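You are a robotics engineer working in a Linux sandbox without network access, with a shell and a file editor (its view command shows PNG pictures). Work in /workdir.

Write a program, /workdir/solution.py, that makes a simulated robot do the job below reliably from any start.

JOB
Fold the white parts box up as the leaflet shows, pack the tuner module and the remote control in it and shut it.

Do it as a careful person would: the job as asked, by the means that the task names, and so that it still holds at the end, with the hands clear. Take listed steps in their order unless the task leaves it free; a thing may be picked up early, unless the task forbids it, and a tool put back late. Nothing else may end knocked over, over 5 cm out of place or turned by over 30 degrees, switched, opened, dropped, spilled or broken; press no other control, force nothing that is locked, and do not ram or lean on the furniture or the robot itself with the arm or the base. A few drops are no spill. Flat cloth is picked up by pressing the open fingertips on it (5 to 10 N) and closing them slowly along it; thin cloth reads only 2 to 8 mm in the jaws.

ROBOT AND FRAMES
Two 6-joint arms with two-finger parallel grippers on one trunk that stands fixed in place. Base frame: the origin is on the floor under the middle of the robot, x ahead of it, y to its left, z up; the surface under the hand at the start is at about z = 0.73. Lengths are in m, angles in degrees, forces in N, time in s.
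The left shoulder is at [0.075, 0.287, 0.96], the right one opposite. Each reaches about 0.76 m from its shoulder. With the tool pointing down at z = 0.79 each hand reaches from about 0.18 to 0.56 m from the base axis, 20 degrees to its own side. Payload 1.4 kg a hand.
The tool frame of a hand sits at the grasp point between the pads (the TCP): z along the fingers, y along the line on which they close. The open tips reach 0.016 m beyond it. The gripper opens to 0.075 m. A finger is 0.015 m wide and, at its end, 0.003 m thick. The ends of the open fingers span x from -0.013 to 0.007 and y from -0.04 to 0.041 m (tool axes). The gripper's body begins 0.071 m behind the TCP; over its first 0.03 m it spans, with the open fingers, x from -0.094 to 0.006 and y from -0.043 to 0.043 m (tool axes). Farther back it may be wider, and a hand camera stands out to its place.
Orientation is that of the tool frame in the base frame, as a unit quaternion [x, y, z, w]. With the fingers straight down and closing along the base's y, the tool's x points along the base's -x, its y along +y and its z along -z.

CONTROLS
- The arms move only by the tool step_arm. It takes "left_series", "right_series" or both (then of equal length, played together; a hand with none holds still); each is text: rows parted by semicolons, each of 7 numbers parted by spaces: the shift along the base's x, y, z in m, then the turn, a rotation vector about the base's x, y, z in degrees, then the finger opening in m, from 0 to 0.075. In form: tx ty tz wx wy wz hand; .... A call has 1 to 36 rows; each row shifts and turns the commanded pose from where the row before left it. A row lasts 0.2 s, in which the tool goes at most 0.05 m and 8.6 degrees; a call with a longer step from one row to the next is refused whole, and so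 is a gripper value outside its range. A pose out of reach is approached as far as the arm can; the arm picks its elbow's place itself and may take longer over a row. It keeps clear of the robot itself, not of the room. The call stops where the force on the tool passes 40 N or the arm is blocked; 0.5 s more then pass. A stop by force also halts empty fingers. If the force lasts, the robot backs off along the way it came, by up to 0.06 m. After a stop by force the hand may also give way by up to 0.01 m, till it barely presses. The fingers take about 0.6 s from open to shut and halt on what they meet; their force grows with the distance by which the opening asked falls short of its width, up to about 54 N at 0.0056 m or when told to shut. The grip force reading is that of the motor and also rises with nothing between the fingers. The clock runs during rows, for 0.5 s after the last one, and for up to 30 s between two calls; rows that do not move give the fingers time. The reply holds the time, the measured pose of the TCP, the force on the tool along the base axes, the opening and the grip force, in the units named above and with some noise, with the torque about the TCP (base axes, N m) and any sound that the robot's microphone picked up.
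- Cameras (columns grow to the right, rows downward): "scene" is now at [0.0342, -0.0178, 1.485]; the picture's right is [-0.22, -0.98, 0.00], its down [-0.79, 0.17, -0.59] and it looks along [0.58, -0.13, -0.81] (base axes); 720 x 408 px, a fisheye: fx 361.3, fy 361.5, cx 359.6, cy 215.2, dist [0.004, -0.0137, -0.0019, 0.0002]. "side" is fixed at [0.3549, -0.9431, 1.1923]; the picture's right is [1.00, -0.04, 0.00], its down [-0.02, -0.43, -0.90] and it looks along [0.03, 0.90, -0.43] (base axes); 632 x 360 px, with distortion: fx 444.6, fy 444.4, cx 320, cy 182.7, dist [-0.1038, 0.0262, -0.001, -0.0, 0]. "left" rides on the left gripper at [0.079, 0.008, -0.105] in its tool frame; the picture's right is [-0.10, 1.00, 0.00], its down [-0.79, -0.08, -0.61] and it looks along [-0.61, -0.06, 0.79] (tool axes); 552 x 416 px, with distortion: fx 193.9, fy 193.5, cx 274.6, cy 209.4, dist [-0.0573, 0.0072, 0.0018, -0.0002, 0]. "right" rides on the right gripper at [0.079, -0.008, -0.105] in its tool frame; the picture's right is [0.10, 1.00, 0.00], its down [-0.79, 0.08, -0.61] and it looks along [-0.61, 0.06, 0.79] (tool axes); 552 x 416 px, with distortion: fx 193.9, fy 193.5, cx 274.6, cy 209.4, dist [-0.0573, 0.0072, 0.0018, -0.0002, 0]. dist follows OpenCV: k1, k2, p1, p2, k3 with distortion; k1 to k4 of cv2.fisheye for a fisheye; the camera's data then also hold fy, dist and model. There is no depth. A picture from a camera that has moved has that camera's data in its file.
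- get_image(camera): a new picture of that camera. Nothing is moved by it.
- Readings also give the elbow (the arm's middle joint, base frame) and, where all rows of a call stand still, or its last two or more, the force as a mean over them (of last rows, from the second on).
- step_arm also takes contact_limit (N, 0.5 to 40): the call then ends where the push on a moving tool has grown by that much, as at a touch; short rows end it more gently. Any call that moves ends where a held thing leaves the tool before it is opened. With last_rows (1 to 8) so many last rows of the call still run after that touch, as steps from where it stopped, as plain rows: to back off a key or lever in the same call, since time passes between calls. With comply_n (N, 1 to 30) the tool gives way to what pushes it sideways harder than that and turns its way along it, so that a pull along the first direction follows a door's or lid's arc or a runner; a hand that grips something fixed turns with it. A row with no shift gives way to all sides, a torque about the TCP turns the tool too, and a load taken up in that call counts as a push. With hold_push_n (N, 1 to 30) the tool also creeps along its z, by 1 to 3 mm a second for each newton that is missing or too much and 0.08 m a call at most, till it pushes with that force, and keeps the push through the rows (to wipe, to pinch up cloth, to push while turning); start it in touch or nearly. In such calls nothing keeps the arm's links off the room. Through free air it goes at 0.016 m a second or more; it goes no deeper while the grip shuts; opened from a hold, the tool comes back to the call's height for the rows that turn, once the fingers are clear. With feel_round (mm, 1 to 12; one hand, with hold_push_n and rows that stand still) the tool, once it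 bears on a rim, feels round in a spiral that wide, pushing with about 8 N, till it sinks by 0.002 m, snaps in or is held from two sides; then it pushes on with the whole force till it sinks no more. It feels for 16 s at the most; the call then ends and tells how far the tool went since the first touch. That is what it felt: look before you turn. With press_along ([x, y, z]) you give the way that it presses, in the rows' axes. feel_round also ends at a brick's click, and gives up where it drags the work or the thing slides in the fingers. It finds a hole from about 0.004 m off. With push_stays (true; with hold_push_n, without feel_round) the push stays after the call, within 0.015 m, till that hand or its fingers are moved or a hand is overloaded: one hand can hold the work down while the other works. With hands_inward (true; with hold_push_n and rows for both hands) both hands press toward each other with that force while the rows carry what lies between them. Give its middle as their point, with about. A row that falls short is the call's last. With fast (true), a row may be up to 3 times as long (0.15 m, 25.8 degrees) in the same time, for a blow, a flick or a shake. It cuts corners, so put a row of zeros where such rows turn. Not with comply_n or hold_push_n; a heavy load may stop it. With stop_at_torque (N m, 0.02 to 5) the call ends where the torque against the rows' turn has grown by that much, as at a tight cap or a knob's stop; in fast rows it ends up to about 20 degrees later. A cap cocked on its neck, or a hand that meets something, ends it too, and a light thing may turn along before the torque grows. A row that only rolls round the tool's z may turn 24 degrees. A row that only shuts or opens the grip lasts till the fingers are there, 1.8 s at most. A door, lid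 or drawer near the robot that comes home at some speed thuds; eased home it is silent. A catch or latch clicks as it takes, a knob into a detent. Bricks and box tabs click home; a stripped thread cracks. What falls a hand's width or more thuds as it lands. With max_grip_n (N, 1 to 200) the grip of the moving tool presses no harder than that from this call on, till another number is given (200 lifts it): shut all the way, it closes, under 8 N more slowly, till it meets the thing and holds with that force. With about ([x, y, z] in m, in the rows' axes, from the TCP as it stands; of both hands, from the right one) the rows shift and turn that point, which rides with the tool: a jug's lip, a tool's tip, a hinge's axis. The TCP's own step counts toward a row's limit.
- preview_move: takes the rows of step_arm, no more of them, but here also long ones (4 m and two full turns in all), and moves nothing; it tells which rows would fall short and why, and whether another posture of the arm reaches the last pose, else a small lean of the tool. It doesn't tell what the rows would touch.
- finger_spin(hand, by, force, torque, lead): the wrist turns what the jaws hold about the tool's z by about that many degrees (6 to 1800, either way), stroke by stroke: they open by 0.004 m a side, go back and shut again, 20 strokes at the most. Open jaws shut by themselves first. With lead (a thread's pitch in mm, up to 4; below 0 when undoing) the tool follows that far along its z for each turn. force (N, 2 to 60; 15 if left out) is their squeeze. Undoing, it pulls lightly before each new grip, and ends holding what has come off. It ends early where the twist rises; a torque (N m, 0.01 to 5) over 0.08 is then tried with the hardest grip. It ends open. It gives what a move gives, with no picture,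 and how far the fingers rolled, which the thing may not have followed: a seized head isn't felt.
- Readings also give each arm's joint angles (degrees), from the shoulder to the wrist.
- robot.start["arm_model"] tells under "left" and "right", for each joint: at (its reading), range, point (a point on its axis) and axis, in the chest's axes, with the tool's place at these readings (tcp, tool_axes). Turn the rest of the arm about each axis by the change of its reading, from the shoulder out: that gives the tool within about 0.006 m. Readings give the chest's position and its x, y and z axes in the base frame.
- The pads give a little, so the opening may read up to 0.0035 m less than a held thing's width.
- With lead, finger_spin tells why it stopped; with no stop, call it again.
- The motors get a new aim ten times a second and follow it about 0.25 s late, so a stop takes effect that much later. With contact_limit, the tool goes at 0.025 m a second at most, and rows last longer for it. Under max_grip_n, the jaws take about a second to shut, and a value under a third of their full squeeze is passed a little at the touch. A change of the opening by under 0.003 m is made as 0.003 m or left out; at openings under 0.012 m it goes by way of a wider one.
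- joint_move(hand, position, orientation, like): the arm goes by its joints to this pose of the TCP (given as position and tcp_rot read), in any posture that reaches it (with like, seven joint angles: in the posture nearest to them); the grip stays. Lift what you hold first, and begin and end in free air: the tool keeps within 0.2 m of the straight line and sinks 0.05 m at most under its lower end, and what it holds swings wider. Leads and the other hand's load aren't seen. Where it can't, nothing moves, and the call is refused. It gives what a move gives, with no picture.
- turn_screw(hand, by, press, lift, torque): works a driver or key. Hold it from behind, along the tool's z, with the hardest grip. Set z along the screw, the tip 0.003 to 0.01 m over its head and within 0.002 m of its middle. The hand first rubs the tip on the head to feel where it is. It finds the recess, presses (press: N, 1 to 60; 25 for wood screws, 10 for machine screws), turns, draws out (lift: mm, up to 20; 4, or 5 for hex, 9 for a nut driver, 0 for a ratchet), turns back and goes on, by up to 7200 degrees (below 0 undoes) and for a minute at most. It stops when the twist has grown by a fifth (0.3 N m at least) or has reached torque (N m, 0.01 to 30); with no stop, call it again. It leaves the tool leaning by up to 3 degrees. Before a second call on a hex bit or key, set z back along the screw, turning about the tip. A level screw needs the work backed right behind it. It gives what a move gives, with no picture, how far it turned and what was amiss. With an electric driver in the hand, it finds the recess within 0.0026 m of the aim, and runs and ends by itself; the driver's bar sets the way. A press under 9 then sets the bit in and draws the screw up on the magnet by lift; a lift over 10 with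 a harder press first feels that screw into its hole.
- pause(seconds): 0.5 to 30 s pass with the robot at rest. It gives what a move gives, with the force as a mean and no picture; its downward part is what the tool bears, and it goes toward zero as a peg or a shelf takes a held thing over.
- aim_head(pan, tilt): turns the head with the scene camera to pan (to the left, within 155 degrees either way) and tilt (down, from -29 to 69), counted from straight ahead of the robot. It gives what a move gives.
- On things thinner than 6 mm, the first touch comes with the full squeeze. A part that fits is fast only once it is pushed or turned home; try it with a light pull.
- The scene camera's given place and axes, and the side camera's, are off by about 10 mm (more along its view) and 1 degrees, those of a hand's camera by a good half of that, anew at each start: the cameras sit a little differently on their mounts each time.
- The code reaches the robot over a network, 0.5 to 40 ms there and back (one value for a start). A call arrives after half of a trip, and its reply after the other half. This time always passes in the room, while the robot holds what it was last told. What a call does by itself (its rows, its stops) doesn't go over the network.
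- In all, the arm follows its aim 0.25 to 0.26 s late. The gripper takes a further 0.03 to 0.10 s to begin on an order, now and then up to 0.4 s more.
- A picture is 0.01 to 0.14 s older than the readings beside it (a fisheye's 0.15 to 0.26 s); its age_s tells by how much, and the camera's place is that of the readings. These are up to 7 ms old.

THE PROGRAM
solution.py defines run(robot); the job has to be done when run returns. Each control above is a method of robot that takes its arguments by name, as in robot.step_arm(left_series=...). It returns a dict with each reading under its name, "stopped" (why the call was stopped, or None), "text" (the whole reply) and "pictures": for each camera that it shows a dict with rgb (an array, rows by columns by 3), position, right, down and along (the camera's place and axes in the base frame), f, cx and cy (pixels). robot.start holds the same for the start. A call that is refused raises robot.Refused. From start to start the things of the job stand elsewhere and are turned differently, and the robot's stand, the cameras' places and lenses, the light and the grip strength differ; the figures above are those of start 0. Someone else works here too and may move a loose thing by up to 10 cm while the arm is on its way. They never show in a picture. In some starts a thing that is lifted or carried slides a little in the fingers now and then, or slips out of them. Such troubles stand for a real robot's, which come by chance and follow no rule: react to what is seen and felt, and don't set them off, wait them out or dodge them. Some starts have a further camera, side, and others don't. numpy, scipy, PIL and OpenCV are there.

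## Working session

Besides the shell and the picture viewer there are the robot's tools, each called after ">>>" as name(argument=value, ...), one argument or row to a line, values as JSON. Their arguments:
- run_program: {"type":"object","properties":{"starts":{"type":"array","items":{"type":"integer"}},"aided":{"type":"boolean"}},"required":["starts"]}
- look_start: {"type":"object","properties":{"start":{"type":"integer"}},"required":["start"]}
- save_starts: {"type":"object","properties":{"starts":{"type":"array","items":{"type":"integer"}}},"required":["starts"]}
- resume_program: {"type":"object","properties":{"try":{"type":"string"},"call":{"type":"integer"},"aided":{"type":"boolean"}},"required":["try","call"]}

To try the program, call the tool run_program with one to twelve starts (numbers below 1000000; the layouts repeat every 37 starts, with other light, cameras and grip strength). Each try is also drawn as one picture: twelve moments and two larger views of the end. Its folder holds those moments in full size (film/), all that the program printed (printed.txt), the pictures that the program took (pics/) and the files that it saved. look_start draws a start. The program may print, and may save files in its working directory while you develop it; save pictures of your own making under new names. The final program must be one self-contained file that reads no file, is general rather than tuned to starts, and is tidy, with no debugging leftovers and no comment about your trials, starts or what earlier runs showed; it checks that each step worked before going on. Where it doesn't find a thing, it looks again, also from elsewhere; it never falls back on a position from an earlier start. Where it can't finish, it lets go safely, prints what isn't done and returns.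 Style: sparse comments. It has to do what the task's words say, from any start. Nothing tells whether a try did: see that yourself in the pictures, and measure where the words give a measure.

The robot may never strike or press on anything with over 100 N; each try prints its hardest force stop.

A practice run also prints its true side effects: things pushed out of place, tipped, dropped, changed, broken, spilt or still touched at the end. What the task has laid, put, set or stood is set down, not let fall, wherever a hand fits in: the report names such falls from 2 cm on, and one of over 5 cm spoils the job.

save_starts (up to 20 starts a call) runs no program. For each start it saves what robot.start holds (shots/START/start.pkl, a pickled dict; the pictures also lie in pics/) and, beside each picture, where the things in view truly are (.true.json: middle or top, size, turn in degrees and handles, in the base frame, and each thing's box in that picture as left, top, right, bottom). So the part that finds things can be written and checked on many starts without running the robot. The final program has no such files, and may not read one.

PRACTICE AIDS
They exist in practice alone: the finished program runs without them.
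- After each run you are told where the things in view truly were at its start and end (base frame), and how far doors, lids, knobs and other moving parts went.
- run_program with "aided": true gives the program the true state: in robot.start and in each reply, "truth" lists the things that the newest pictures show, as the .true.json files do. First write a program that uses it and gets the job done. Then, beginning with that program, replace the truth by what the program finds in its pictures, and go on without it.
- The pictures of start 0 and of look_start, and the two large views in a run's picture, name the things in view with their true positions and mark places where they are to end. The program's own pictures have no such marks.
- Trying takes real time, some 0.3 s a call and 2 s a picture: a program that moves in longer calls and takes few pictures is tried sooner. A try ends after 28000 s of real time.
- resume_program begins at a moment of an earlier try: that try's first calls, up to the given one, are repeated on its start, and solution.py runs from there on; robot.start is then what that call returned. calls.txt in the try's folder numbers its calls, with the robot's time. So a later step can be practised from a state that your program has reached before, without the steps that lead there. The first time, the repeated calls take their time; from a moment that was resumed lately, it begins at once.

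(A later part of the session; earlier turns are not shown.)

```bash
cd /workdir; ls; wc -l src/*; cat src/a_arm.py
```

```text
__pycache__
dev
exp
pics
runs
shots
solution.py
src
start0
tools
view
   159 src/a_arm.py
   125 src/b_box.py
   310 src/c_see.py
   112 src/cb_table.py
   248 src/d_rig.py
    97 src/e_plan.py
   192 src/f_fold.py
   189 src/g_walls.py
   162 src/h_pack.py
   200 src/i_lid.py
   143 src/j_place.py
   139 src/k_job.py
   105 src/z_debug.py
  2181 total
"""Folds the parts box, packs the tuner module and the remote control in it and shuts it.

Lengths are in mm, angles in degrees, forces in N. The box frame has its origin under the middle
of the base, X toward the right side, Y toward the lid and Z up.
"""
import copy
import functools
import itertools
import re

import cv2
import numpy as np
from numpy.linalg import norm
from scipy.ndimage import map_coordinates
from scipy.optimize import least_squares
from scipy.spatial.distance import cdist
from scipy.spatial.transform import Rotation

HANDS = ('left', 'right')
TABLE = 730.0
X, Y, Z = np.eye(3)
ZERO = np.zeros(3)


class Trouble(Exception):
    pass


def vec(*v):
    return np.array(v, float)


def sin(a):
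    return np.sin(np.radians(a))


def cos(a):
    return np.cos(np.radians(a))


def rot(v):
    return cv2.Rodrigues(np.radians(v))[0]


def rotvec(R):
    return Rotation.from_matrix(R).as_rotvec(degrees=True)


def azimuth(v):
    return np.degrees(np.arctan2(v[1], v[0]))


def wrap(a):
    return (a + 180) % 360 - 180


def dot(a, b):
    return (a * b).sum(-1)


def other(hand):
    return HANDS[hand == 'left']


# ---------------------------------------------------------------- arms

LOW = vec(-148, -88, 2, -88, 2, -118)
HIGH = vec(173, 118, 175, 88, 178, 118)
STIFFNESS = np.radians(vec(80, 80, 80, 10, 10, 10)) * 1000
FRICTION = vec(0.27, 0.78, 0.5, 0.33, 0.43, 0.42)
DOWN = np.diag([-1.0, 1, -1])
OPEN = 75.0
TIP = vec(0, 0, 15)


def chain(hand, q):
    """Points on the six joint axes, the axes, and the pose of the tool."""
    s = 1 if hand == 'right' else -1
    root = vec(60, -s * 300, 960)
    R = rot(Z * s * q[0])
    pitch = R[:, 1]
    points = [root, root + R @ (20, 0, 0)]
    for turn, link in zip(q[1:4], ((0, 0, 264), (-60, 0, 245), (0, 0, 74))):
        R = R @ rot(Y * turn)
        points.append(points[-1] + R @ link)
    sway = R[:, 0] * s
    R = R @ rot(X * s * (q[4] - 90)) @ rot(Z * s * q[5])
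    axes = [Z * s, pitch, pitch, pitch, sway, R[:, 2] * s]
    return np.array(points + points[-1:]), np.array(axes), points[-1] + R @ (44, 0, 166), R


def forward(hand, q):
    return chain(hand, q)[2:]


def inverse(hand, p, R):
    """The joint angles for a pose, or for the outstretched arm where it is too far."""
    s = 1 if hand == 'right' else -1
    cross = p - R @ (44, 0, 166) - (60, -s * 300, 960)
    yaw = azimuth(cross)
    L = rot(-Z * yaw) @ R
    pitch = azimuth((L[2, 2], L[0, 2])) % 360
    out, up = np.hypot(*cross[:2]) - 20 - 74 * sin(pitch), cross[2] - 74 * cos(pitch)
    fore = np.hypot(245, 60)
    c = np.clip((out ** 2 + up ** 2 - 264 ** 2 - fore ** 2) / (2 * 264 * fore), -1, 0.997)
    bend = np.degrees(np.arccos(c))
    shoulder = azimuth((up, out)) - azimuth((264 + fore * c, fore * sin(bend)))
    elbow = bend + azimuth((245, 60))
    sway = np.degrees(np.arcsin(np.clip(-L[1, 2], -1, 1)))
    return vec(s * yaw, shoulder, elbow, pitch - shoulder - elbow, 90 + s * sway, s * azimuth((L[1, 1], L[1, 0])))


def jacobian(hand, q, tip=ZERO):
    points, axes, p, R = chain(hand, q)
    return np.c_[np.cross(axes, p + R @ tip - points), axes].T


def hand_shape():
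    """Balls that cover a gripper: place, radius, and which finger they ride on. The camera comes last."""
    balls = []
    for z, r, xs in ((11, 4, (2, -2)), (3, 5, (1, -7)), (-8, 7, (0, -10, -17)), (-22, 9, (-2, -16, -29)),
                     (-40, 11, (-4, -24, -44)), (-58, 13, (-7, -30, -55, -78))):
        balls += [(x, s * r * 0.8, z, r, s) for x in xs for s in (1, -1)]
    balls += [(x, y, -76, 14, 0) for x in (-8, -44, -80) for y in (-32, 0, 32)]
    balls += [(-44, 0, z, 35, 0) for z in (-105, -135, -165)] + [(-86, 0, -98, 17, 0)]
    balls += [(x, 0, -122, 10, 0) for x in (5, 25, 45, 65)] + [(88, 0, -119, 24, 0)]
    return np.array(balls, float)


HAND = hand_shape()
BARE = len(HAND) - 5


def hand_balls(p, R, opening):
    return np.c_[p + (HAND[:, :3] + np.outer(HAND[:, 4], Y * opening / 2)) @ R.T, HAND[:, 3]]


def arm_balls(hand, q, opening):
    """The hand, then five balls on the upper arm, then the forearm and the wrist."""
    (_, shoulder, elbow, wrist, cross, _), axes, p, R = chain(hand, q)
    u = np.linspace(0, 1, 7)[:, None]
    root = elbow + rot(axes[1] * (q[1] + q[2])) @ (np.cross(axes[1], Z) * -60 + Z * 30)
    motor = cross - np.outer((40, 68), axes[4] * axes[0][2])
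    links = np.r_[shoulder + (elbow - shoulder) * u[2:], root + (wrist - root) * u, motor]
    return np.r_[hand_balls(p, R, opening), np.c_[links, [42] * 5 + [52, 54, 54, 48, 40, 38, 48, 35, 40]]]


def gap(a, b):
    return (cdist(a[:, :3], b[:, :3]) - a[:, 3:] - b[:, 3]).min()


def chest_gap(balls):
    ahead, off = balls[:, 0] - 180, np.maximum(820 - balls[:, 2], balls[:, 2] - 890)
    return (np.hypot(np.maximum(ahead, 0), np.maximum(off, 0)) - balls[:, 3]).min()


def attitude(camera, toward=0, tilt=0):
    """Fingers down, the camera's side toward one azimuth and the hand's top tilted toward another."""
    return rot(rot(Z * toward) @ Y * tilt) @ rot(Z * (camera + 180)) @ DOWN
```

```bash
cd /workdir; cat src/b_box.py; cat src/d_rig.py
```

```text
# ---------------------------------------------------------------- the box

CARD = 3.0


def cut_blank():
    """For each panel: its parent, a point on its crease, the crease's axis and its outline when flat."""
    panels = {}

    def add(name, parent, pivot, axis, corners):
        c = np.array(corners, float)
        if np.sum(c[:, 0] * np.roll(c[:, 1], -1) - c[:, 1] * np.roll(c[:, 0], -1)) < 0:
            c = c[::-1]
        panels[name] = (parent, vec(*pivot, CARD / 2), axis, c)

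    def both(half):
        return half + [(-x, y) for x, y in half[::-1]]

    add('base', None, (0, 0), X, both([(96.5, -71.5), (96.5, 71.5)]))
    add('front', 'base', (0, -71.5), -X, both([(96.5, -129.6), (96.5, -71.5)]))
    add('top', 'front', (0, -129.6), -X, both([(94, -136.4), (94, -129.6)]))
    add('inner', 'top', (0, -136.4), -X,
        both([(37, -193), (37, -195.7), (68, -195.7), (68, -193), (91.1, -193), (94, -136.4)]))
    add('back', 'base', (0, 71.5), X, both([(96.5, 71.5), (96.5, 129.7)]))
    add('lid', 'back', (0, 129.7), X, both([(92, 129.7), (92, 262.6)]))
    add('flap', 'lid', (0, 262.6), X, both([(87.6, 262.6), (75.6, 312.2)]))
    ear = np.array([(99.2, 68.3), (152.8, 68.3), (152.8, 108), (142.6, 128.4), (99.2, 128.4)])
    wing = np.array([(92, 134.3), (106, 140.1), (116.4, 148.8), (130, 167.2), (142.1, 190.9), (142.1, 236.4),
                     (92, 256.4)])
    side = np.array([(96.5, -68.3), (154.7, -68.3), (154.7, 68.3), (96.5, 68.3)])
    for s, tag in ((1, 'right '), (-1, 'left ')):
        add(tag + 'side', 'base', (s * 96.5, 0), -Y * s, side * (s, 1))
        add(tag + 'front ear', tag + 'side', (s * 126, -68.3), -X, ear * (s, -1))
        add(tag + 'back ear', tag + 'side', (s * 126, 68.3), X, ear * (s, 1))
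        add(tag + 'wing', 'lid', (s * 92, 213), -Y * s, wing * (s, 1))
    return panels


PANELS = cut_blank()
NAMES = list(PANELS)


def family(name):
    """A panel and all that hang on it."""
    found = [name]
    for child, (parent, *_) in PANELS.items():
        if parent in found:
            found.append(child)
    return found


def within(corners, points):
    (x0, y0), (x1, y1) = corners.T[:, :, None], np.roll(corners, -1, 0).T[:, :, None]
    x, y = points[:, 0], points[:, 1]
    return (((y0 > y) != (y1 > y)) & (x < x0 + (x1 - x0) * (y - y0) / (y1 - y0 + 1e-9))).sum(0) % 2 == 1


def sample_blank():
    rim, fill = [], []
    grid = np.array(list(itertools.product(range(-160, 161, 10), range(-200, 320, 10))), float)
    for k, (*_, corners) in enumerate(PANELS.values()):
        fill += [(*p, CARD / 2, k) for p in grid[within(corners, grid)]]
        for a, b in zip(corners, np.roll(corners, -1, 0)):
            count = round(norm(b - a) / 6)
            out = np.cross((*(b - a), 0), Z) / norm(b - a)
            rim += [(*(a + (b - a) * (i + 0.5) / count), CARD / 2, *out, k) for i in range(count)]
    rim = np.array(rim)
    cut = ~np.any([within(panel[3], rim[:, :3] + rim[:, 3:6]) for panel in PANELS.values()], 0)
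    fill = np.r_[fill, rim[:, [0, 1, 2, 6]]]
    return rim[:, :3], rim[:, 3:6], rim[:, 6].astype(int), cut, fill[:, :3], fill[:, 3].astype(int)


RIM, RIM_OUT, RIM_PANEL, RIM_CUT, FILL, FILL_PANEL = sample_blank()
HANGS = np.array([[child in family(name) for name in NAMES[1:]] for child in NAMES])


class Shape:
    """The box at some place in the base frame, with its creases at some angles."""

    def __init__(self, x, y, yaw, angles):
        self.origin, self.yaw, self.axes, self.angles = vec(x, y, TABLE), yaw, rot(Z * yaw), dict(angles)
        R, t = [self.axes], [self.origin]
        for name in NAMES[1:]:
            parent, pivot, axis, _ = PANELS[name]
            k, turn = NAMES.index(parent), rot(axis * angles.get(name, 0.0))
            R.append(R[k] @ turn)
            t.append(R[k] @ (pivot - turn @ pivot) + t[k])
        self.R, self.t = np.array(R), np.array(t)

    def folded(self, angles):
        return Shape(*self.origin[:2], self.yaw, {**self.angles, **angles})

    def point(self, x, y, z=0.0):
        return self.origin + self.axes @ (x, y, z)

    def way(self, x, y, z=0.0):
        return self.axes @ (x, y, z)

    def on(self, panel, points):
        return np.einsum('...ij,...j->...i', self.R[panel], points) + self.t[panel]

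    def cloud(self, without=()):
        keep = ~np.isin(FILL_PANEL, [NAMES.index(name) for name in without])
        return self.on(FILL_PANEL[keep], FILL[keep])

    def standing(self, without=()):
        points = self.cloud(without)
        return points[points[:, 2] > TABLE + 6]

    def shadow(self, without=()):
        """What stands and all below it, for a hand that comes from above."""
        points = np.concatenate([self.standing(without) - Z * drop for drop in range(0, 240, 30)])
        return points[points[:, 2] > TABLE + 6]

    def hits(self, eye, rays):
        """For each panel and ray, how far the ray goes to meet it."""
        far = np.full((len(NAMES), len(rays)), np.inf)
        for k, name in enumerate(NAMES):
            e, d = (eye - self.t[k]) @ self.R[k], rays @ self.R[k]
            t = (CARD / 2 - e[2]) / (d[:, 2] + 1e-12)
            hit = (t > 0) & within(PANELS[name][3], e + d * t[:, None])
            far[k, hit] = t[hit]
        return far


# ---------------------------------------------------------------- moving

LOOKOUT = vec(-10, -23, 100, 78, 86, -9)


class Way:
    """The pose of a point that rides on the tool, the opening, and the force and torque to exert there."""

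    def __init__(self, p, R, tip=ZERO, opening=OPEN, force=ZERO, torque=ZERO):
        self.p, self.R, self.tip, self.opening, self.force, self.torque = p, R, tip, opening, force, torque

    def but(self, **changes):
        return Way(**{**vars(self), **changes})

    def moved(self, shift):
        return self.but(p=self.p + shift)

    def at(self, tip):
        shift = self.R @ (tip - self.tip)
        return self.but(p=self.p + shift, tip=tip, torque=self.torque - np.cross(shift, self.force))


def line(a, b, count=None):
    a = a.at(b.tip)
    turn = rotvec(b.R @ a.R.T)
    count = count or int(max(norm(b.p - a.p) / 30, norm(turn) / 7, norm(b.force - a.force) / 4)) + 1
    return [b.but(p=a.p + (b.p - a.p) * t, R=rot(turn * t) @ a.R, force=a.force + (b.force - a.force) * t,
                  torque=a.torque + (b.torque - a.torque) * t) for t in np.arange(1, count + 1) / count]


def through(*ways):
    return [way for a, b in zip(ways, ways[1:]) for way in line(a, b)]


def raised(hand, q, height):
    """The posture with the wrist lifted till the hand is above this height."""
    q, pitch = q.copy(), q[1:4].sum()
    for _ in range(12):
        points, axes, p, R = chain(hand, q)
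        balls = hand_balls(p, R, OPEN)
        short = np.clip(height - (balls[:, 2] - balls[:, 3]).min(), 0, 40)
        if short < 1:
            break
        moves = np.radians(np.cross(axes[1], points[3] - points[1:3]))
        step = np.linalg.solve([moves @ np.cross(axes[1], Z), moves[:, 2]], [0, short])
        q[1:3] += step if q[2] + step[1] > 30 else (short / moves[0, 2], 0)
        q[3] = np.clip(pitch - q[1] - q[2], LOW[3] + 4, HIGH[3] - 4)
    return q


class Arm:
    """The joints are springs with friction, so each command lies beyond its aim by the load and the friction."""

    def __init__(self, hand, belief, reply):
        self.hand, self.belief = hand, belief
        self.read(reply)
        self.command, self.way = self.pose, Way(*self.pose)
        self.park = inverse(hand, vec(300, 340 if hand == 'left' else -340, 940), DOWN)

    def read(self, reply):
        self.pose = (vec(*reply[self.hand + '_position']) * 1000,
                     Rotation.from_quat(reply[self.hand + '_tcp_rot']).as_matrix())
        self.q, self.width = inverse(self.hand, *self.pose), reply[self.hand + '_grip_width'] * 1000

    @property
    def error(self):
        return self.belief.x[SLOTS[self.hand]]

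    def here(self):
        return Way(*forward(self.hand, self.q + self.error), opening=self.way.opening).at(self.way.tip)

    def balls(self):
        return arm_balls(self.hand, self.q + self.error, self.width)

    def joints(self, way):
        return inverse(self.hand, way.p - way.R @ way.tip, way.R) - self.error

    def strain(self, q, way):
        if not (way.force.any() or way.torque.any()):
            return 0
        return jacobian(self.hand, q, way.tip).T @ np.r_[way.force, way.torque] / STIFFNESS

    def commands(self, ways):
        last, drag = self.q, np.clip((inverse(self.hand, *self.command) - self.q) / FRICTION, -1, 1)
        for way in ways:
            q = np.clip(self.joints(way), LOW, HIGH)
            p, R = forward(self.hand, q + self.error)
            if norm(p + R @ way.tip - way.p) > 20:
                raise Trouble(f'the {self.hand} hand does not reach its aim')
            last, drag = q, np.clip(drag + (q - last) / 0.1, -1, 1)
            yield forward(self.hand, np.clip(q + FRICTION * drag + self.strain(q, way), LOW + 0.5, HIGH - 0.5))

    def route(self, goal, height):
        """Up, across by the joints, and down."""
        first, last = self.q + self.error, self.joints(goal) + self.error
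        a, b = raised(self.hand, first, height), raised(self.hand, last, height)
        across = [raised(self.hand, q, height) for q in np.linspace(a, b, int(abs(b - a).max() / 3) + 2)[1:]]
        ways = [self.here().at(ZERO)]
        for k, q in enumerate([*np.linspace(first, a, 8), *across, *np.linspace(b, last, 8)]):
            way = Way(*forward(self.hand, q), opening=self.way.opening if k < 8 else goal.opening)
            if norm(way.p - ways[-1].p) > 24 or norm(rotvec(way.R @ ways[-1].R.T)) > 4.5:
                ways.append(way)
        return ways[1:] + [goal]


class Rig:
    def __init__(self, robot):
        self.robot, self.reply, self.heard = robot, robot.start, ''
        self.table, self.carrying, self.failed = None, None, set()
        self.belief = Belief({hand: fit_mount(robot.start['pictures'][hand], hand) for hand in HANDS})
        self.arms = {hand: Arm(hand, self.belief, robot.start) for hand in HANDS}

    @property
    def box(self):
        return self.belief.shape()

    def call(self, control, **arguments):
        try:
            reply = getattr(self.robot, control)(**arguments)
        except self.robot.Refused as refusal:
            raise Trouble(f'{control} was refused: {refusal}') from None
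        if 'left_position' in reply:
            self.reply = reply
            self.heard += ''.join(re.findall('heard:.*', reply['text']))
            for arm in self.arms.values():
                arm.read(reply)
        return reply

    def attempt(self, paths, **options):
        """Plays the ways of one or both hands. Returns why they were cut short, if they were, and what is left."""
        count = max(map(len, paths.values()))
        paths = {hand: list(ways) + [ways[-1]] * (count - len(ways)) for hand, ways in paths.items()}
        poses = {hand: [self.arms[hand].command, *self.arms[hand].commands(ways)] for hand, ways in paths.items()}
        rows, aims, stop, reached = {hand: [] for hand in paths}, [], None, count - 1
        for k in range(count):
            steps = {hand: (p[k + 1][0] - p[k][0], rotvec(p[k + 1][1] @ p[k][1].T)) for hand, p in poses.items()}
            parts = int(max(max(norm(shift) / 48, norm(turn) / 8.4) for shift, turn in steps.values())) + 1
            aims += [k] * parts
            for hand, (shift, turn) in steps.items():
                row = *shift / parts / 1000, *turn / parts, np.clip(paths[hand][k].opening, 0, OPEN) / 1000
                rows[hand] += [' '.join(f'{v:.6f}' for v in row)] * parts
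        for i in range(0, len(aims), 36):
            reply = self.call('step_arm', **{hand + '_series': ';'.join(rows[hand][i:i + 36]) for hand in rows}, **options)
            stop = reply['stopped'] or 'out of reach' in reply['text'] and 'out of reach'
            if stop:
                row = re.search(r'row (\d+)', stop)
                reached = aims[min(i + (int(row[1]) - 1 if row else 0), len(aims) - 1)]
                break
        for hand in paths:
            arm = self.arms[hand]
            arm.command, arm.way = poses[hand][-1], paths[hand][-1]
            if stop:
                arm.way = arm.here().but(opening=arm.width)
        if stop == 'out of reach':
            for hand in paths:
                self.rest(hand)
        elif stop:
            for arm in self.arms.values():
                arm.command = arm.pose
        return stop, {hand: ways[reached:] for hand, ways in paths.items()}

    def play(self, paths, **options):
        """Card that springs off the pads is reported as a lost load. With nothing carried, the move goes on."""
        for _ in range(5):
            stop, paths = self.attempt(paths, **options)
            if not stop:
                return
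            if 'left the tool' not in stop or self.carrying:
                break
            for hand, arm in self.arms.items():
                if arm.way.force.any():
                    self.attempt({hand: line(arm.way.but(force=ZERO), arm.way)})
        raise Trouble(f'a move was cut short: {stop}')

    def go(self, hand, *ways, **options):
        self.play({hand: through(self.arms[hand].way, *ways)}, **options)

    def rest(self, hand):
        """Ties the command to the pose that the arm has, as rows only ever add to it."""
        arm = self.arms[hand]
        p, R = arm.pose
        self.call('joint_move', hand=hand, position=list(p / 1000), orientation=list(Rotation.from_matrix(R).as_quat()),
                  like=list(self.reply[hand + '_joint angles']))
        arm.command, arm.way = (p, R), arm.here()

    def travel(self, goals):
        """Takes hands over the box to these ways, or to their parking places where there is none."""
        height, paths = max(self.box.cloud()[:, 2].max(), TABLE + 55) + 30, {}
        for hand, goal in goals.items():
            arm = self.arms[hand]
            goal = goal or Way(*forward(hand, arm.park + arm.error))
            if abs(arm.joints(goal) - arm.q).max() > 2 or abs(goal.opening - arm.way.opening) > 1:
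                paths[hand] = arm.route(goal, height)
                note_route(self, hand, paths[hand])  #D
        if paths:
            self.play(paths)

    def park(self, *hands):
        self.travel(dict.fromkeys(hands or HANDS))

    def picture(self, name):
        return Camera(self.call('get_image', camera=name)['pictures'][name])

    def blockers(self, name):
        return np.concatenate([np.delete(arm.balls(), np.s_[BARE:len(HAND)], 0) if hand == name
                               else arm.balls() * (1, 1, 1, 1.2) for hand, arm in self.arms.items()])

    def shot(self, name):
        return name, self.picture(name), self.arms[name].q if name in HANDS else None, self.blockers(name)

    def glance(self, shot, *efforts, **options):
        found = self.belief.update(*shot, *efforts, **options)
        for arm in self.arms.values():
            if not arm.way.force.any():
                arm.way = arm.here()
        return found

    def look(self, hand):
        """Brings the belief up to date by the camera of a hand that is in free air, and in doubt by the head's too."""
        self.rest(hand)
        shot, before = self.shot(hand), self.box
        if not self.glance(shot, least=0.58):
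            seen = self.glance(self.shot('scene'), FAR, least=0.5)
            if not self.glance(shot, least=0.42) and not seen:
                raise Trouble('the box is not where it was')
        self.compare(before, 45)

    def watch(self):
        """Makes sure by the head's camera that the box has stayed."""
        before = self.box
        self.glance(self.shot('scene'), FAR, least=0.5)
        self.compare(before, 15)

    def compare(self, before, most):
        if norm(self.box.origin - before.origin) > most or abs(self.box.yaw - before.yaw) > most / 3:
            raise Trouble('the box has moved')

    def approach(self, hand, way):
        self.travel({hand: way})
        self.look(hand)

    def stand_back(self, pan=0):
        """Clears the head's view of the table."""
        self.travel({hand: Way(*forward(hand, LOOKOUT)) for hand in HANDS})
        self.call('aim_head', pan=pan, tilt=55)
        self.call('pause', seconds=0.5)
```

```bash
cd /workdir; cat src/e_plan.py src/f_fold.py
```

```text
# ---------------------------------------------------------------- choosing postures

class Option:
    """One way to do a step: the room that the arm takes for it, and its least margin (1 is ample)."""

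    def __init__(self, rig, hand, key, ways, card, cost=0.0, passing=(), spare=0.0):
        self.hand, self.key = hand, tuple(key)
        self.cost = cost + 1.5 * ((hand, self.key) in rig.failed)
        self.margin, rooms = 1.2, []
        arm, upper = rig.arms[hand], np.s_[len(HAND):len(HAND) + 5]
        for way in ways:
            q = arm.joints(way)
            aim = q + arm.strain(q, way)
            self.limit((np.minimum(q, aim) - LOW) / 10, (HIGH - np.maximum(q, aim)) / 10, (min(q[2], aim[2]) - 30) / 20)
            if self.margin < 0:
                self.margin -= 1
                break
            balls = arm_balls(hand, q + arm.error, way.opening)
            gripper = balls[:len(HAND)]
            self.limit(chest_gap(np.delete(balls, upper, 0)) / 20,
                       (rig.table.room(balls[:, :3]) - balls[:, 3]) / 15,
                       (gripper[:, 2] - gripper[:, 3] - TABLE - 3)[HAND[:, 2] < -30] / 10)
            if len(card):
                self.limit((cdist(balls[:, :3], card).min(1) - balls[:, 3] - spare) / 12)
            if way.force[2] < -8:
                self.limit((way.p[0] - rig.table.edge - 8) / 15)
            rooms.append(balls)
            if way.force.any():
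                # The robot keeps its commanded pose clear of itself, and takes a far one for being blocked.
                rooms.append(np.delete(arm_balls(hand, aim, way.opening), np.s_[BARE:upper.stop], 0))
                (p, R), (far, turned) = forward(hand, q), forward(hand, aim)
                stretch = max(norm(far - p) / 130, norm(rotvec(turned @ R.T)) / 23.5)
                self.limit(chest_gap(rooms[-1]) / 20, ((1.7 if way in passing else 1) - stretch) / 0.2)
        self.room = np.concatenate(rooms) if self.margin > -1 else None

    def limit(self, *margins):
        self.margin = min(self.margin, *map(np.min, margins))

    @property
    def worth(self):
        return 3 * min(self.margin, 1) - self.cost


def best(options):
    """The margin of the best option, and the option."""
    option = max(options, key=lambda option: option.worth - 9 * (option.margin < 0))
    return option.margin, option


def best_pair(workers, holders):
    """The worth and margin of the best two options that keep the arms apart, and the two."""
    workers, holders = (sorted((o for o in options if o.margin > -1), key=lambda o: -o.worth)
                        for options in (workers, holders))
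    found = (-np.inf, -9, None, None)
    for a in workers:
        for b in holders:
            if min(a.worth - b.cost, b.worth - a.cost) > found[0]:
                margin = min(a.margin, b.margin, gap(a.room, b.room) / 25, 1)
                found = max(found, (3 * margin - a.cost - b.cost - 9 * (margin < 0), margin, a, b), key=lambda f: f[0])
    return found


def holding(box, key, push=0.0):
    """Shut fingers that press on a spot of the box."""
    spot, toward, tilt, camera = key
    return Way(box.point(*spot), attitude(toward + camera, toward, tilt), TIP, 0.0, -Z * push)


def holders(rig, box, hand, spots, card, push=18):
    side = 1 if hand == 'left' else -1
    keys = itertools.product(spots, side * vec(50, 90, 130), (10, 25, 40), (0, -45, 45, -90, 90))
    return [Option(rig, hand, key, [holding(box, key, push)], card, key[2] / 100 + spots.index(key[0]) * 0.03) for key in keys]


def with_holder(rig, box, workers, spots, card):
    """The best of these options together with a hold by the other hand."""
    found = [(-np.inf, -9, None, None)]
    for hand in HANDS:
        own = [option for option in workers if option.hand == hand and option.margin > 0]
        if own:
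            found.append(best_pair(own, holders(rig, box, other(hand), spots, card)))
    return max(found, key=lambda f: f[0])[1:]


def hold(rig, option, push=18):
    hand, key = option.hand, option.key
    rig.approach(hand, holding(rig.box, key).moved(Z * 75))
    way = holding(rig.box, key)
    rig.go(hand, way.moved(Z * 6), way.moved(Z * 2), way, way.but(force=-Z * push))


def release(rig, hand):
    way = rig.arms[hand].way.but(force=ZERO, torque=ZERO)
    up = -way.R[:, 2]
    rig.go(hand, way, way.moved(Z * 8), way.moved(Z * 8 + up * 70))


# ---------------------------------------------------------------- folding with one hand

class Edge:
    """A panel with a free edge: its crease's middle, the way out from there, its width, places to take it."""

    def __init__(self, middle, out, width, places):
        self.middle, self.out, self.width, self.places = vec(*middle, 0), out, width, places
        self.along = np.cross(Z, out)


EDGES = {'top': Edge((0, -129.6), -Y, 63.4, (0, -15, 15)), 'flap': Edge((0, 262.6), Y, 49.6, (0, -40, 40)),
         'right side': Edge((96.5, 0), X, 58.2, (0, -45, 45)), 'left side': Edge((-96.5, 0), -X, 58.2, (0, -45, 45)),
         'right wing': Edge((92, 213), X, 50.1, (0, -10, 10)), 'left wing': Edge((-92, 213), -X, 50.1, (0, -10, 10))}
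BENDS = {'side': (55, 90), 'wing': (55, 90), 'top': (10, 17), 'flap': (42, 55)}
LEAN = 45.0
KEPT = 0.49, 0.6
CREEP = 0.025


def pinching(box, edge, key, inset, lean=-2.5, opening=OPEN, push=0.0, torque=0.0, height=CARD, squeeze=0.0):
    """One fingertip on the parent panel, so far inside the crease, with the hand leaning inward."""
    place, side, pitch = key
    along = box.way(*edge.along)
    camera = azimuth(along * side)
    R = rot(-along * lean) @ attitude(camera, camera, pitch)
    tip = TIP + (6 * np.sign(pitch), -np.sign(R[:, 1] @ box.way(*edge.out)) * opening / 2, 0)
    spot = box.point(*(edge.middle + edge.along * place - edge.out * inset + Z * height))
    return Way(spot, R, tip, opening - squeeze, -Z * push, -along * torque)


def plan_fold(rig, box, name):
    edge, card, options = EDGES[name], box.standing(family(name)), []
    states = [(12, -2.5, OPEN, 22, -500), (12, 25, 60, 19, 250), (15, LEAN, 60, 19, 250), (25, LEAN, 20, 19, 250)]
    for hand, *key in itertools.product(HANDS, edge.places, (1, -1), (-25, -12, 0, 12, 25)):
        ways = [pinching(box, edge, key, *state) for state in states[:2 if name == 'top' else 4]]
        options.append(Option(rig, hand, key, ways, card, abs(key[2]) / 33 + abs(key[0]) / 66, ways[1:]))
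    return best(options)


def angle_of(box, name):
    return box.angles[name] + box.angles['inner'] * (name == 'top') + box.angles['back'] * (name == 'lid')


def expect_fold(rig, name, angle, sigma):
    if name == 'top':
        rig.belief.expect('top', angle / 2, 3)
        rig.belief.expect('inner', angle / 2, sigma)
    else:
        rig.belief.expect(name, angle, sigma)
    rig.belief.doubt(SLOTS['box'], (4, 4, 1.5))


def inset_for(edge, angle):
    return min(69 - edge.width * cos(angle) - CARD * sin(angle), 0.85 * edge.width)


def dwell(angle, top, aim):
    """How long to hold a crease at the top angle for it to creep to its aim, rather too briefly."""
    left = angle + 4 if angle > 0.42 * top else max(min(top * KEPT[1], top - 25), angle)
    return float(np.clip((aim - left) / ((top - left) * CREEP), 0, 2 if top < aim + 10 else 12))


def pinch(rig, hand, name, key, aim, most):
    """Pins the parent panel with one finger and bends the panel up with the other."""
    box, edge = rig.box, EDGES[name]
    angle, width = angle_of(box, name), edge.width
    inset = inset_for(edge, angle)

    def way(*state, **more):
        return pinching(box, edge, key, inset, *state, **more)

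    def opening(lean, angle):
        if angle < 90 + lean:
            return inset * cos(lean) + width * cos(angle - lean) + 1.5
        return (inset * sin(angle) + CARD) / sin(angle - lean)

    def carried(lean):
        """The panel's angle while its edge sticks to the outer pad."""
        return lean + np.degrees(np.arcsin(min((width * sin(angle) + inset * sin(lean)) / width, 1))) - 0.001

    first, torque = (-2.5, -500) if angle < 8 else (0, 0)
    slides = carried(most) > most + 50
    if slides:
        top = min(aim / KEPT[1], 90 + most + np.degrees(np.arcsin(inset * cos(most) / width)), 165)
        end = opening(most, top)
    else:
        top, end = carried(most), opening(most, carried(most)) - 4
    wait = dwell(angle, top, aim) if most < LEAN else 0
    bite = 7 if angle < 8 else 5
    rows = [way(first, height=z) for z in (5, 3, 2)]
    rows += [way(first, OPEN, 22 * t, torque * t) for t in np.linspace(0.2, 1, 5)]
    rig.play({hand: rows}, max_grip_n=16 if angle < 25 else 13)
    rows = [way(first, opening(0, carried(0)), 22, torque, squeeze=bite)] * 2
    for lean in np.linspace(first, most, int((most - first) / 7) + 2)[1:]:
        span = max(opening(lean, carried(lean)), end)
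        rows.append(way(lean, span, 20, 250, squeeze=min(bite + 2, span - end + 5 * (not slides))))
    if slides:
        rows += [way(most, g, 20, 250, squeeze=min(bite, g - end)) for g in np.linspace(span, end, 8)[1:]]
    rows += [rows[-1]] * (1 + int(wait * 5))
    back = [(most, end + 10, 16), (most, end + 22, 13), (most - 7, end + 35, 11), (most - 14, end + 48, 9), (most - 21, OPEN, 7)]
    rows += [way(lean, min(g, OPEN), push) for lean, g, push in back]
    rows += through(rows[-1], way(12, OPEN, 3), way(5, height=6))
    if rig.attempt({hand: rows})[0]:
        here = rig.arms[hand].way.at(rows[0].tip * (1, rig.arms[hand].width / rows[0].opening, 1))
        rig.play({hand: [here.but(opening=g, tip=here.tip * (1, g / here.opening, 1)) for g in np.linspace(here.opening + 10, OPEN, 4)]})
    rig.go(hand, way(height=14), way(height=70), way(height=75).moved(box.way(*edge.out) * -40 * (top > 110)), max_grip_n=200)
    note(rig, hand, 'pinch from %.0f inset %.0f top %.0f end %.0f wait %.1f' % (angle, inset, top, end, wait))  #D
    expect_fold(rig, name, min(max(min(top - 17, top * KEPT[0]), angle) + wait * (top - angle) * CREEP, aim), 12)


def fold(rig, name, worker):
    """Bends a panel, pinch by pinch, till it stays at its least angle."""
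    edge, hand, key, (least, aim) = EDGES[name], worker.hand, worker.key, BENDS[name.split()[-1]]

    def hover(height):
        return pinching(rig.box, edge, key, inset_for(edge, angle_of(rig.box, name)), height=height)
    rig.park(other(hand))
    rig.approach(hand, hover(75))
    angles = [-9, -9, -9]
    while True:
        angles.append(angle_of(rig.box, name))
        if angles[-1] >= least or angles[-1] < angles[-4] + 2:
            return
        rig.go(hand, hover(70), hover(14))
        rig.look(hand)
        rig.go(hand, hover(8))
        pinch(rig, hand, name, key, aim, LEAN if aim > 30 else 28)
        rig.look(hand)


# ---------------------------------------------------------------- folding with two hands

STIFF = 0.014
HOLDS = {'side': [(-55, y) for y in (0, -50, 50)] + [(x, y) for y in (-100, 100, -160, 160) for x in (-50, 0)],
         'wing': [(x, y) for y in (240, 195, 150, 100) for x in (-60, 0)]}
CREASING = {'side': (145, 10), 'wing': (166, 0)}


def pressing(box, name, key, angle, off=0.0, load=0.0, weight=0.0):
    """Shut fingers against a panel at this angle: on its edge while it is low, then on its outer face."""
    edge, (place, camera, lean, pitch) = EDGES[name], key
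    out, along = box.way(*edge.out), box.way(*edge.along)
    R = rot(along * lean) @ rot(out * pitch) @ attitude(azimuth(-out) + camera)
    up, inward = out * cos(angle) + Z * sin(angle), Z * cos(angle) - out * sin(angle)
    rim = box.point(*(edge.middle + edge.along * place + Z * CARD / 2)) + up * edge.width - inward * (CARD / 2 + off)
    shank = max(angle, 90 - lean)
    spot = rim - (out * cos(shank) + Z * sin(shank)) * 11
    tip = TIP + np.clip(3 * (R.T @ (inward if angle > 90 else -out)), -1, 1) * (6, 3, 0)
    spring = STIFF * np.ptp(PANELS[name][3] @ edge.along[:2]) * (12 + 0.47 * angle) / (edge.width - 11)
    return Way(spot, R, tip, 0.0, inward * load * spring - (Z + out * 0.15) * weight)


def plan_press(rig, box, name):
    edge, card, workers, kind = EDGES[name], box.standing(family(name)), [], name.split()[-1]
    top, weight = CREASING[kind]
    for hand, *key in itertools.product(HANDS, edge.places, range(-135, 181, 45), (-10, 5), (0, -25, 25)):
        ways = [pressing(box, name, key, *state) for state in ((55, 12), (110, 0, 1), (top, 0, 1, weight))]
        cost = 0.2 * (key[2] < 0) + abs(key[3]) / 60 + abs(key[0]) / 300 + 0.4 * (abs(key[1]) > 90)
        workers.append(Option(rig, hand, key, ways, card, cost))
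    swept = np.concatenate([box.folded({name: angle}).standing() for angle in (90, 130, top)])
    return with_holder(rig, box, workers, [(x * (edge.out[0] or 1), y, CARD) for x, y in HOLDS[kind]], swept)


def press_over(rig, name, worker, holder):
    """Pushes a panel over and holds it down till its crease has set, while the other hand holds the box."""
    hand, key, (top, weight) = worker.hand, worker.key, CREASING[name.split()[-1]]

    def way(*state):
        return pressing(rig.box, name, key, *state)
    rig.park(hand)
    hold(rig, holder)
    rig.approach(hand, way(rig.box.angles[name], 14).moved(Z * 45))
    angle = rig.box.angles[name]
    rows = through(rig.arms[hand].way, way(angle, 14).moved(Z * 12), way(angle, 12), way(angle))
    rows += [way(a, 0, min((a - angle) / 30, 1)) for a in np.linspace(angle, top - 9, 11)[1:]]
    rig.play({hand: rows + line(rows[-1], way(top, 0, 1, weight), 5)})
    rig.call('pause', seconds=7)
    note(rig, hand, 'pressed')  #D
    rows = line(rig.arms[hand].way, way(top - 12, 0, 0.8), 5)
    rows += [way(a, 0, 0.8 * max(a - 100, 0) / (top - 112)) for a in np.linspace(top - 12, 75, 9)[1:]]
    rig.play({hand: rows + through(rows[-1], way(75, 5).moved(Z * 45))})
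    note(rig, hand, 'up')  #D
    rig.belief.expect(name, 0.595 * top, 8)
    for child in family(name)[1:]:
        rig.belief.expect(child, -7, 10)
    rig.look(hand)
    rig.park(hand)
    release(rig, holder.hand)
    rig.belief.expect(name, rig.box.angles[name], 5)
    rig.look(holder.hand)
```

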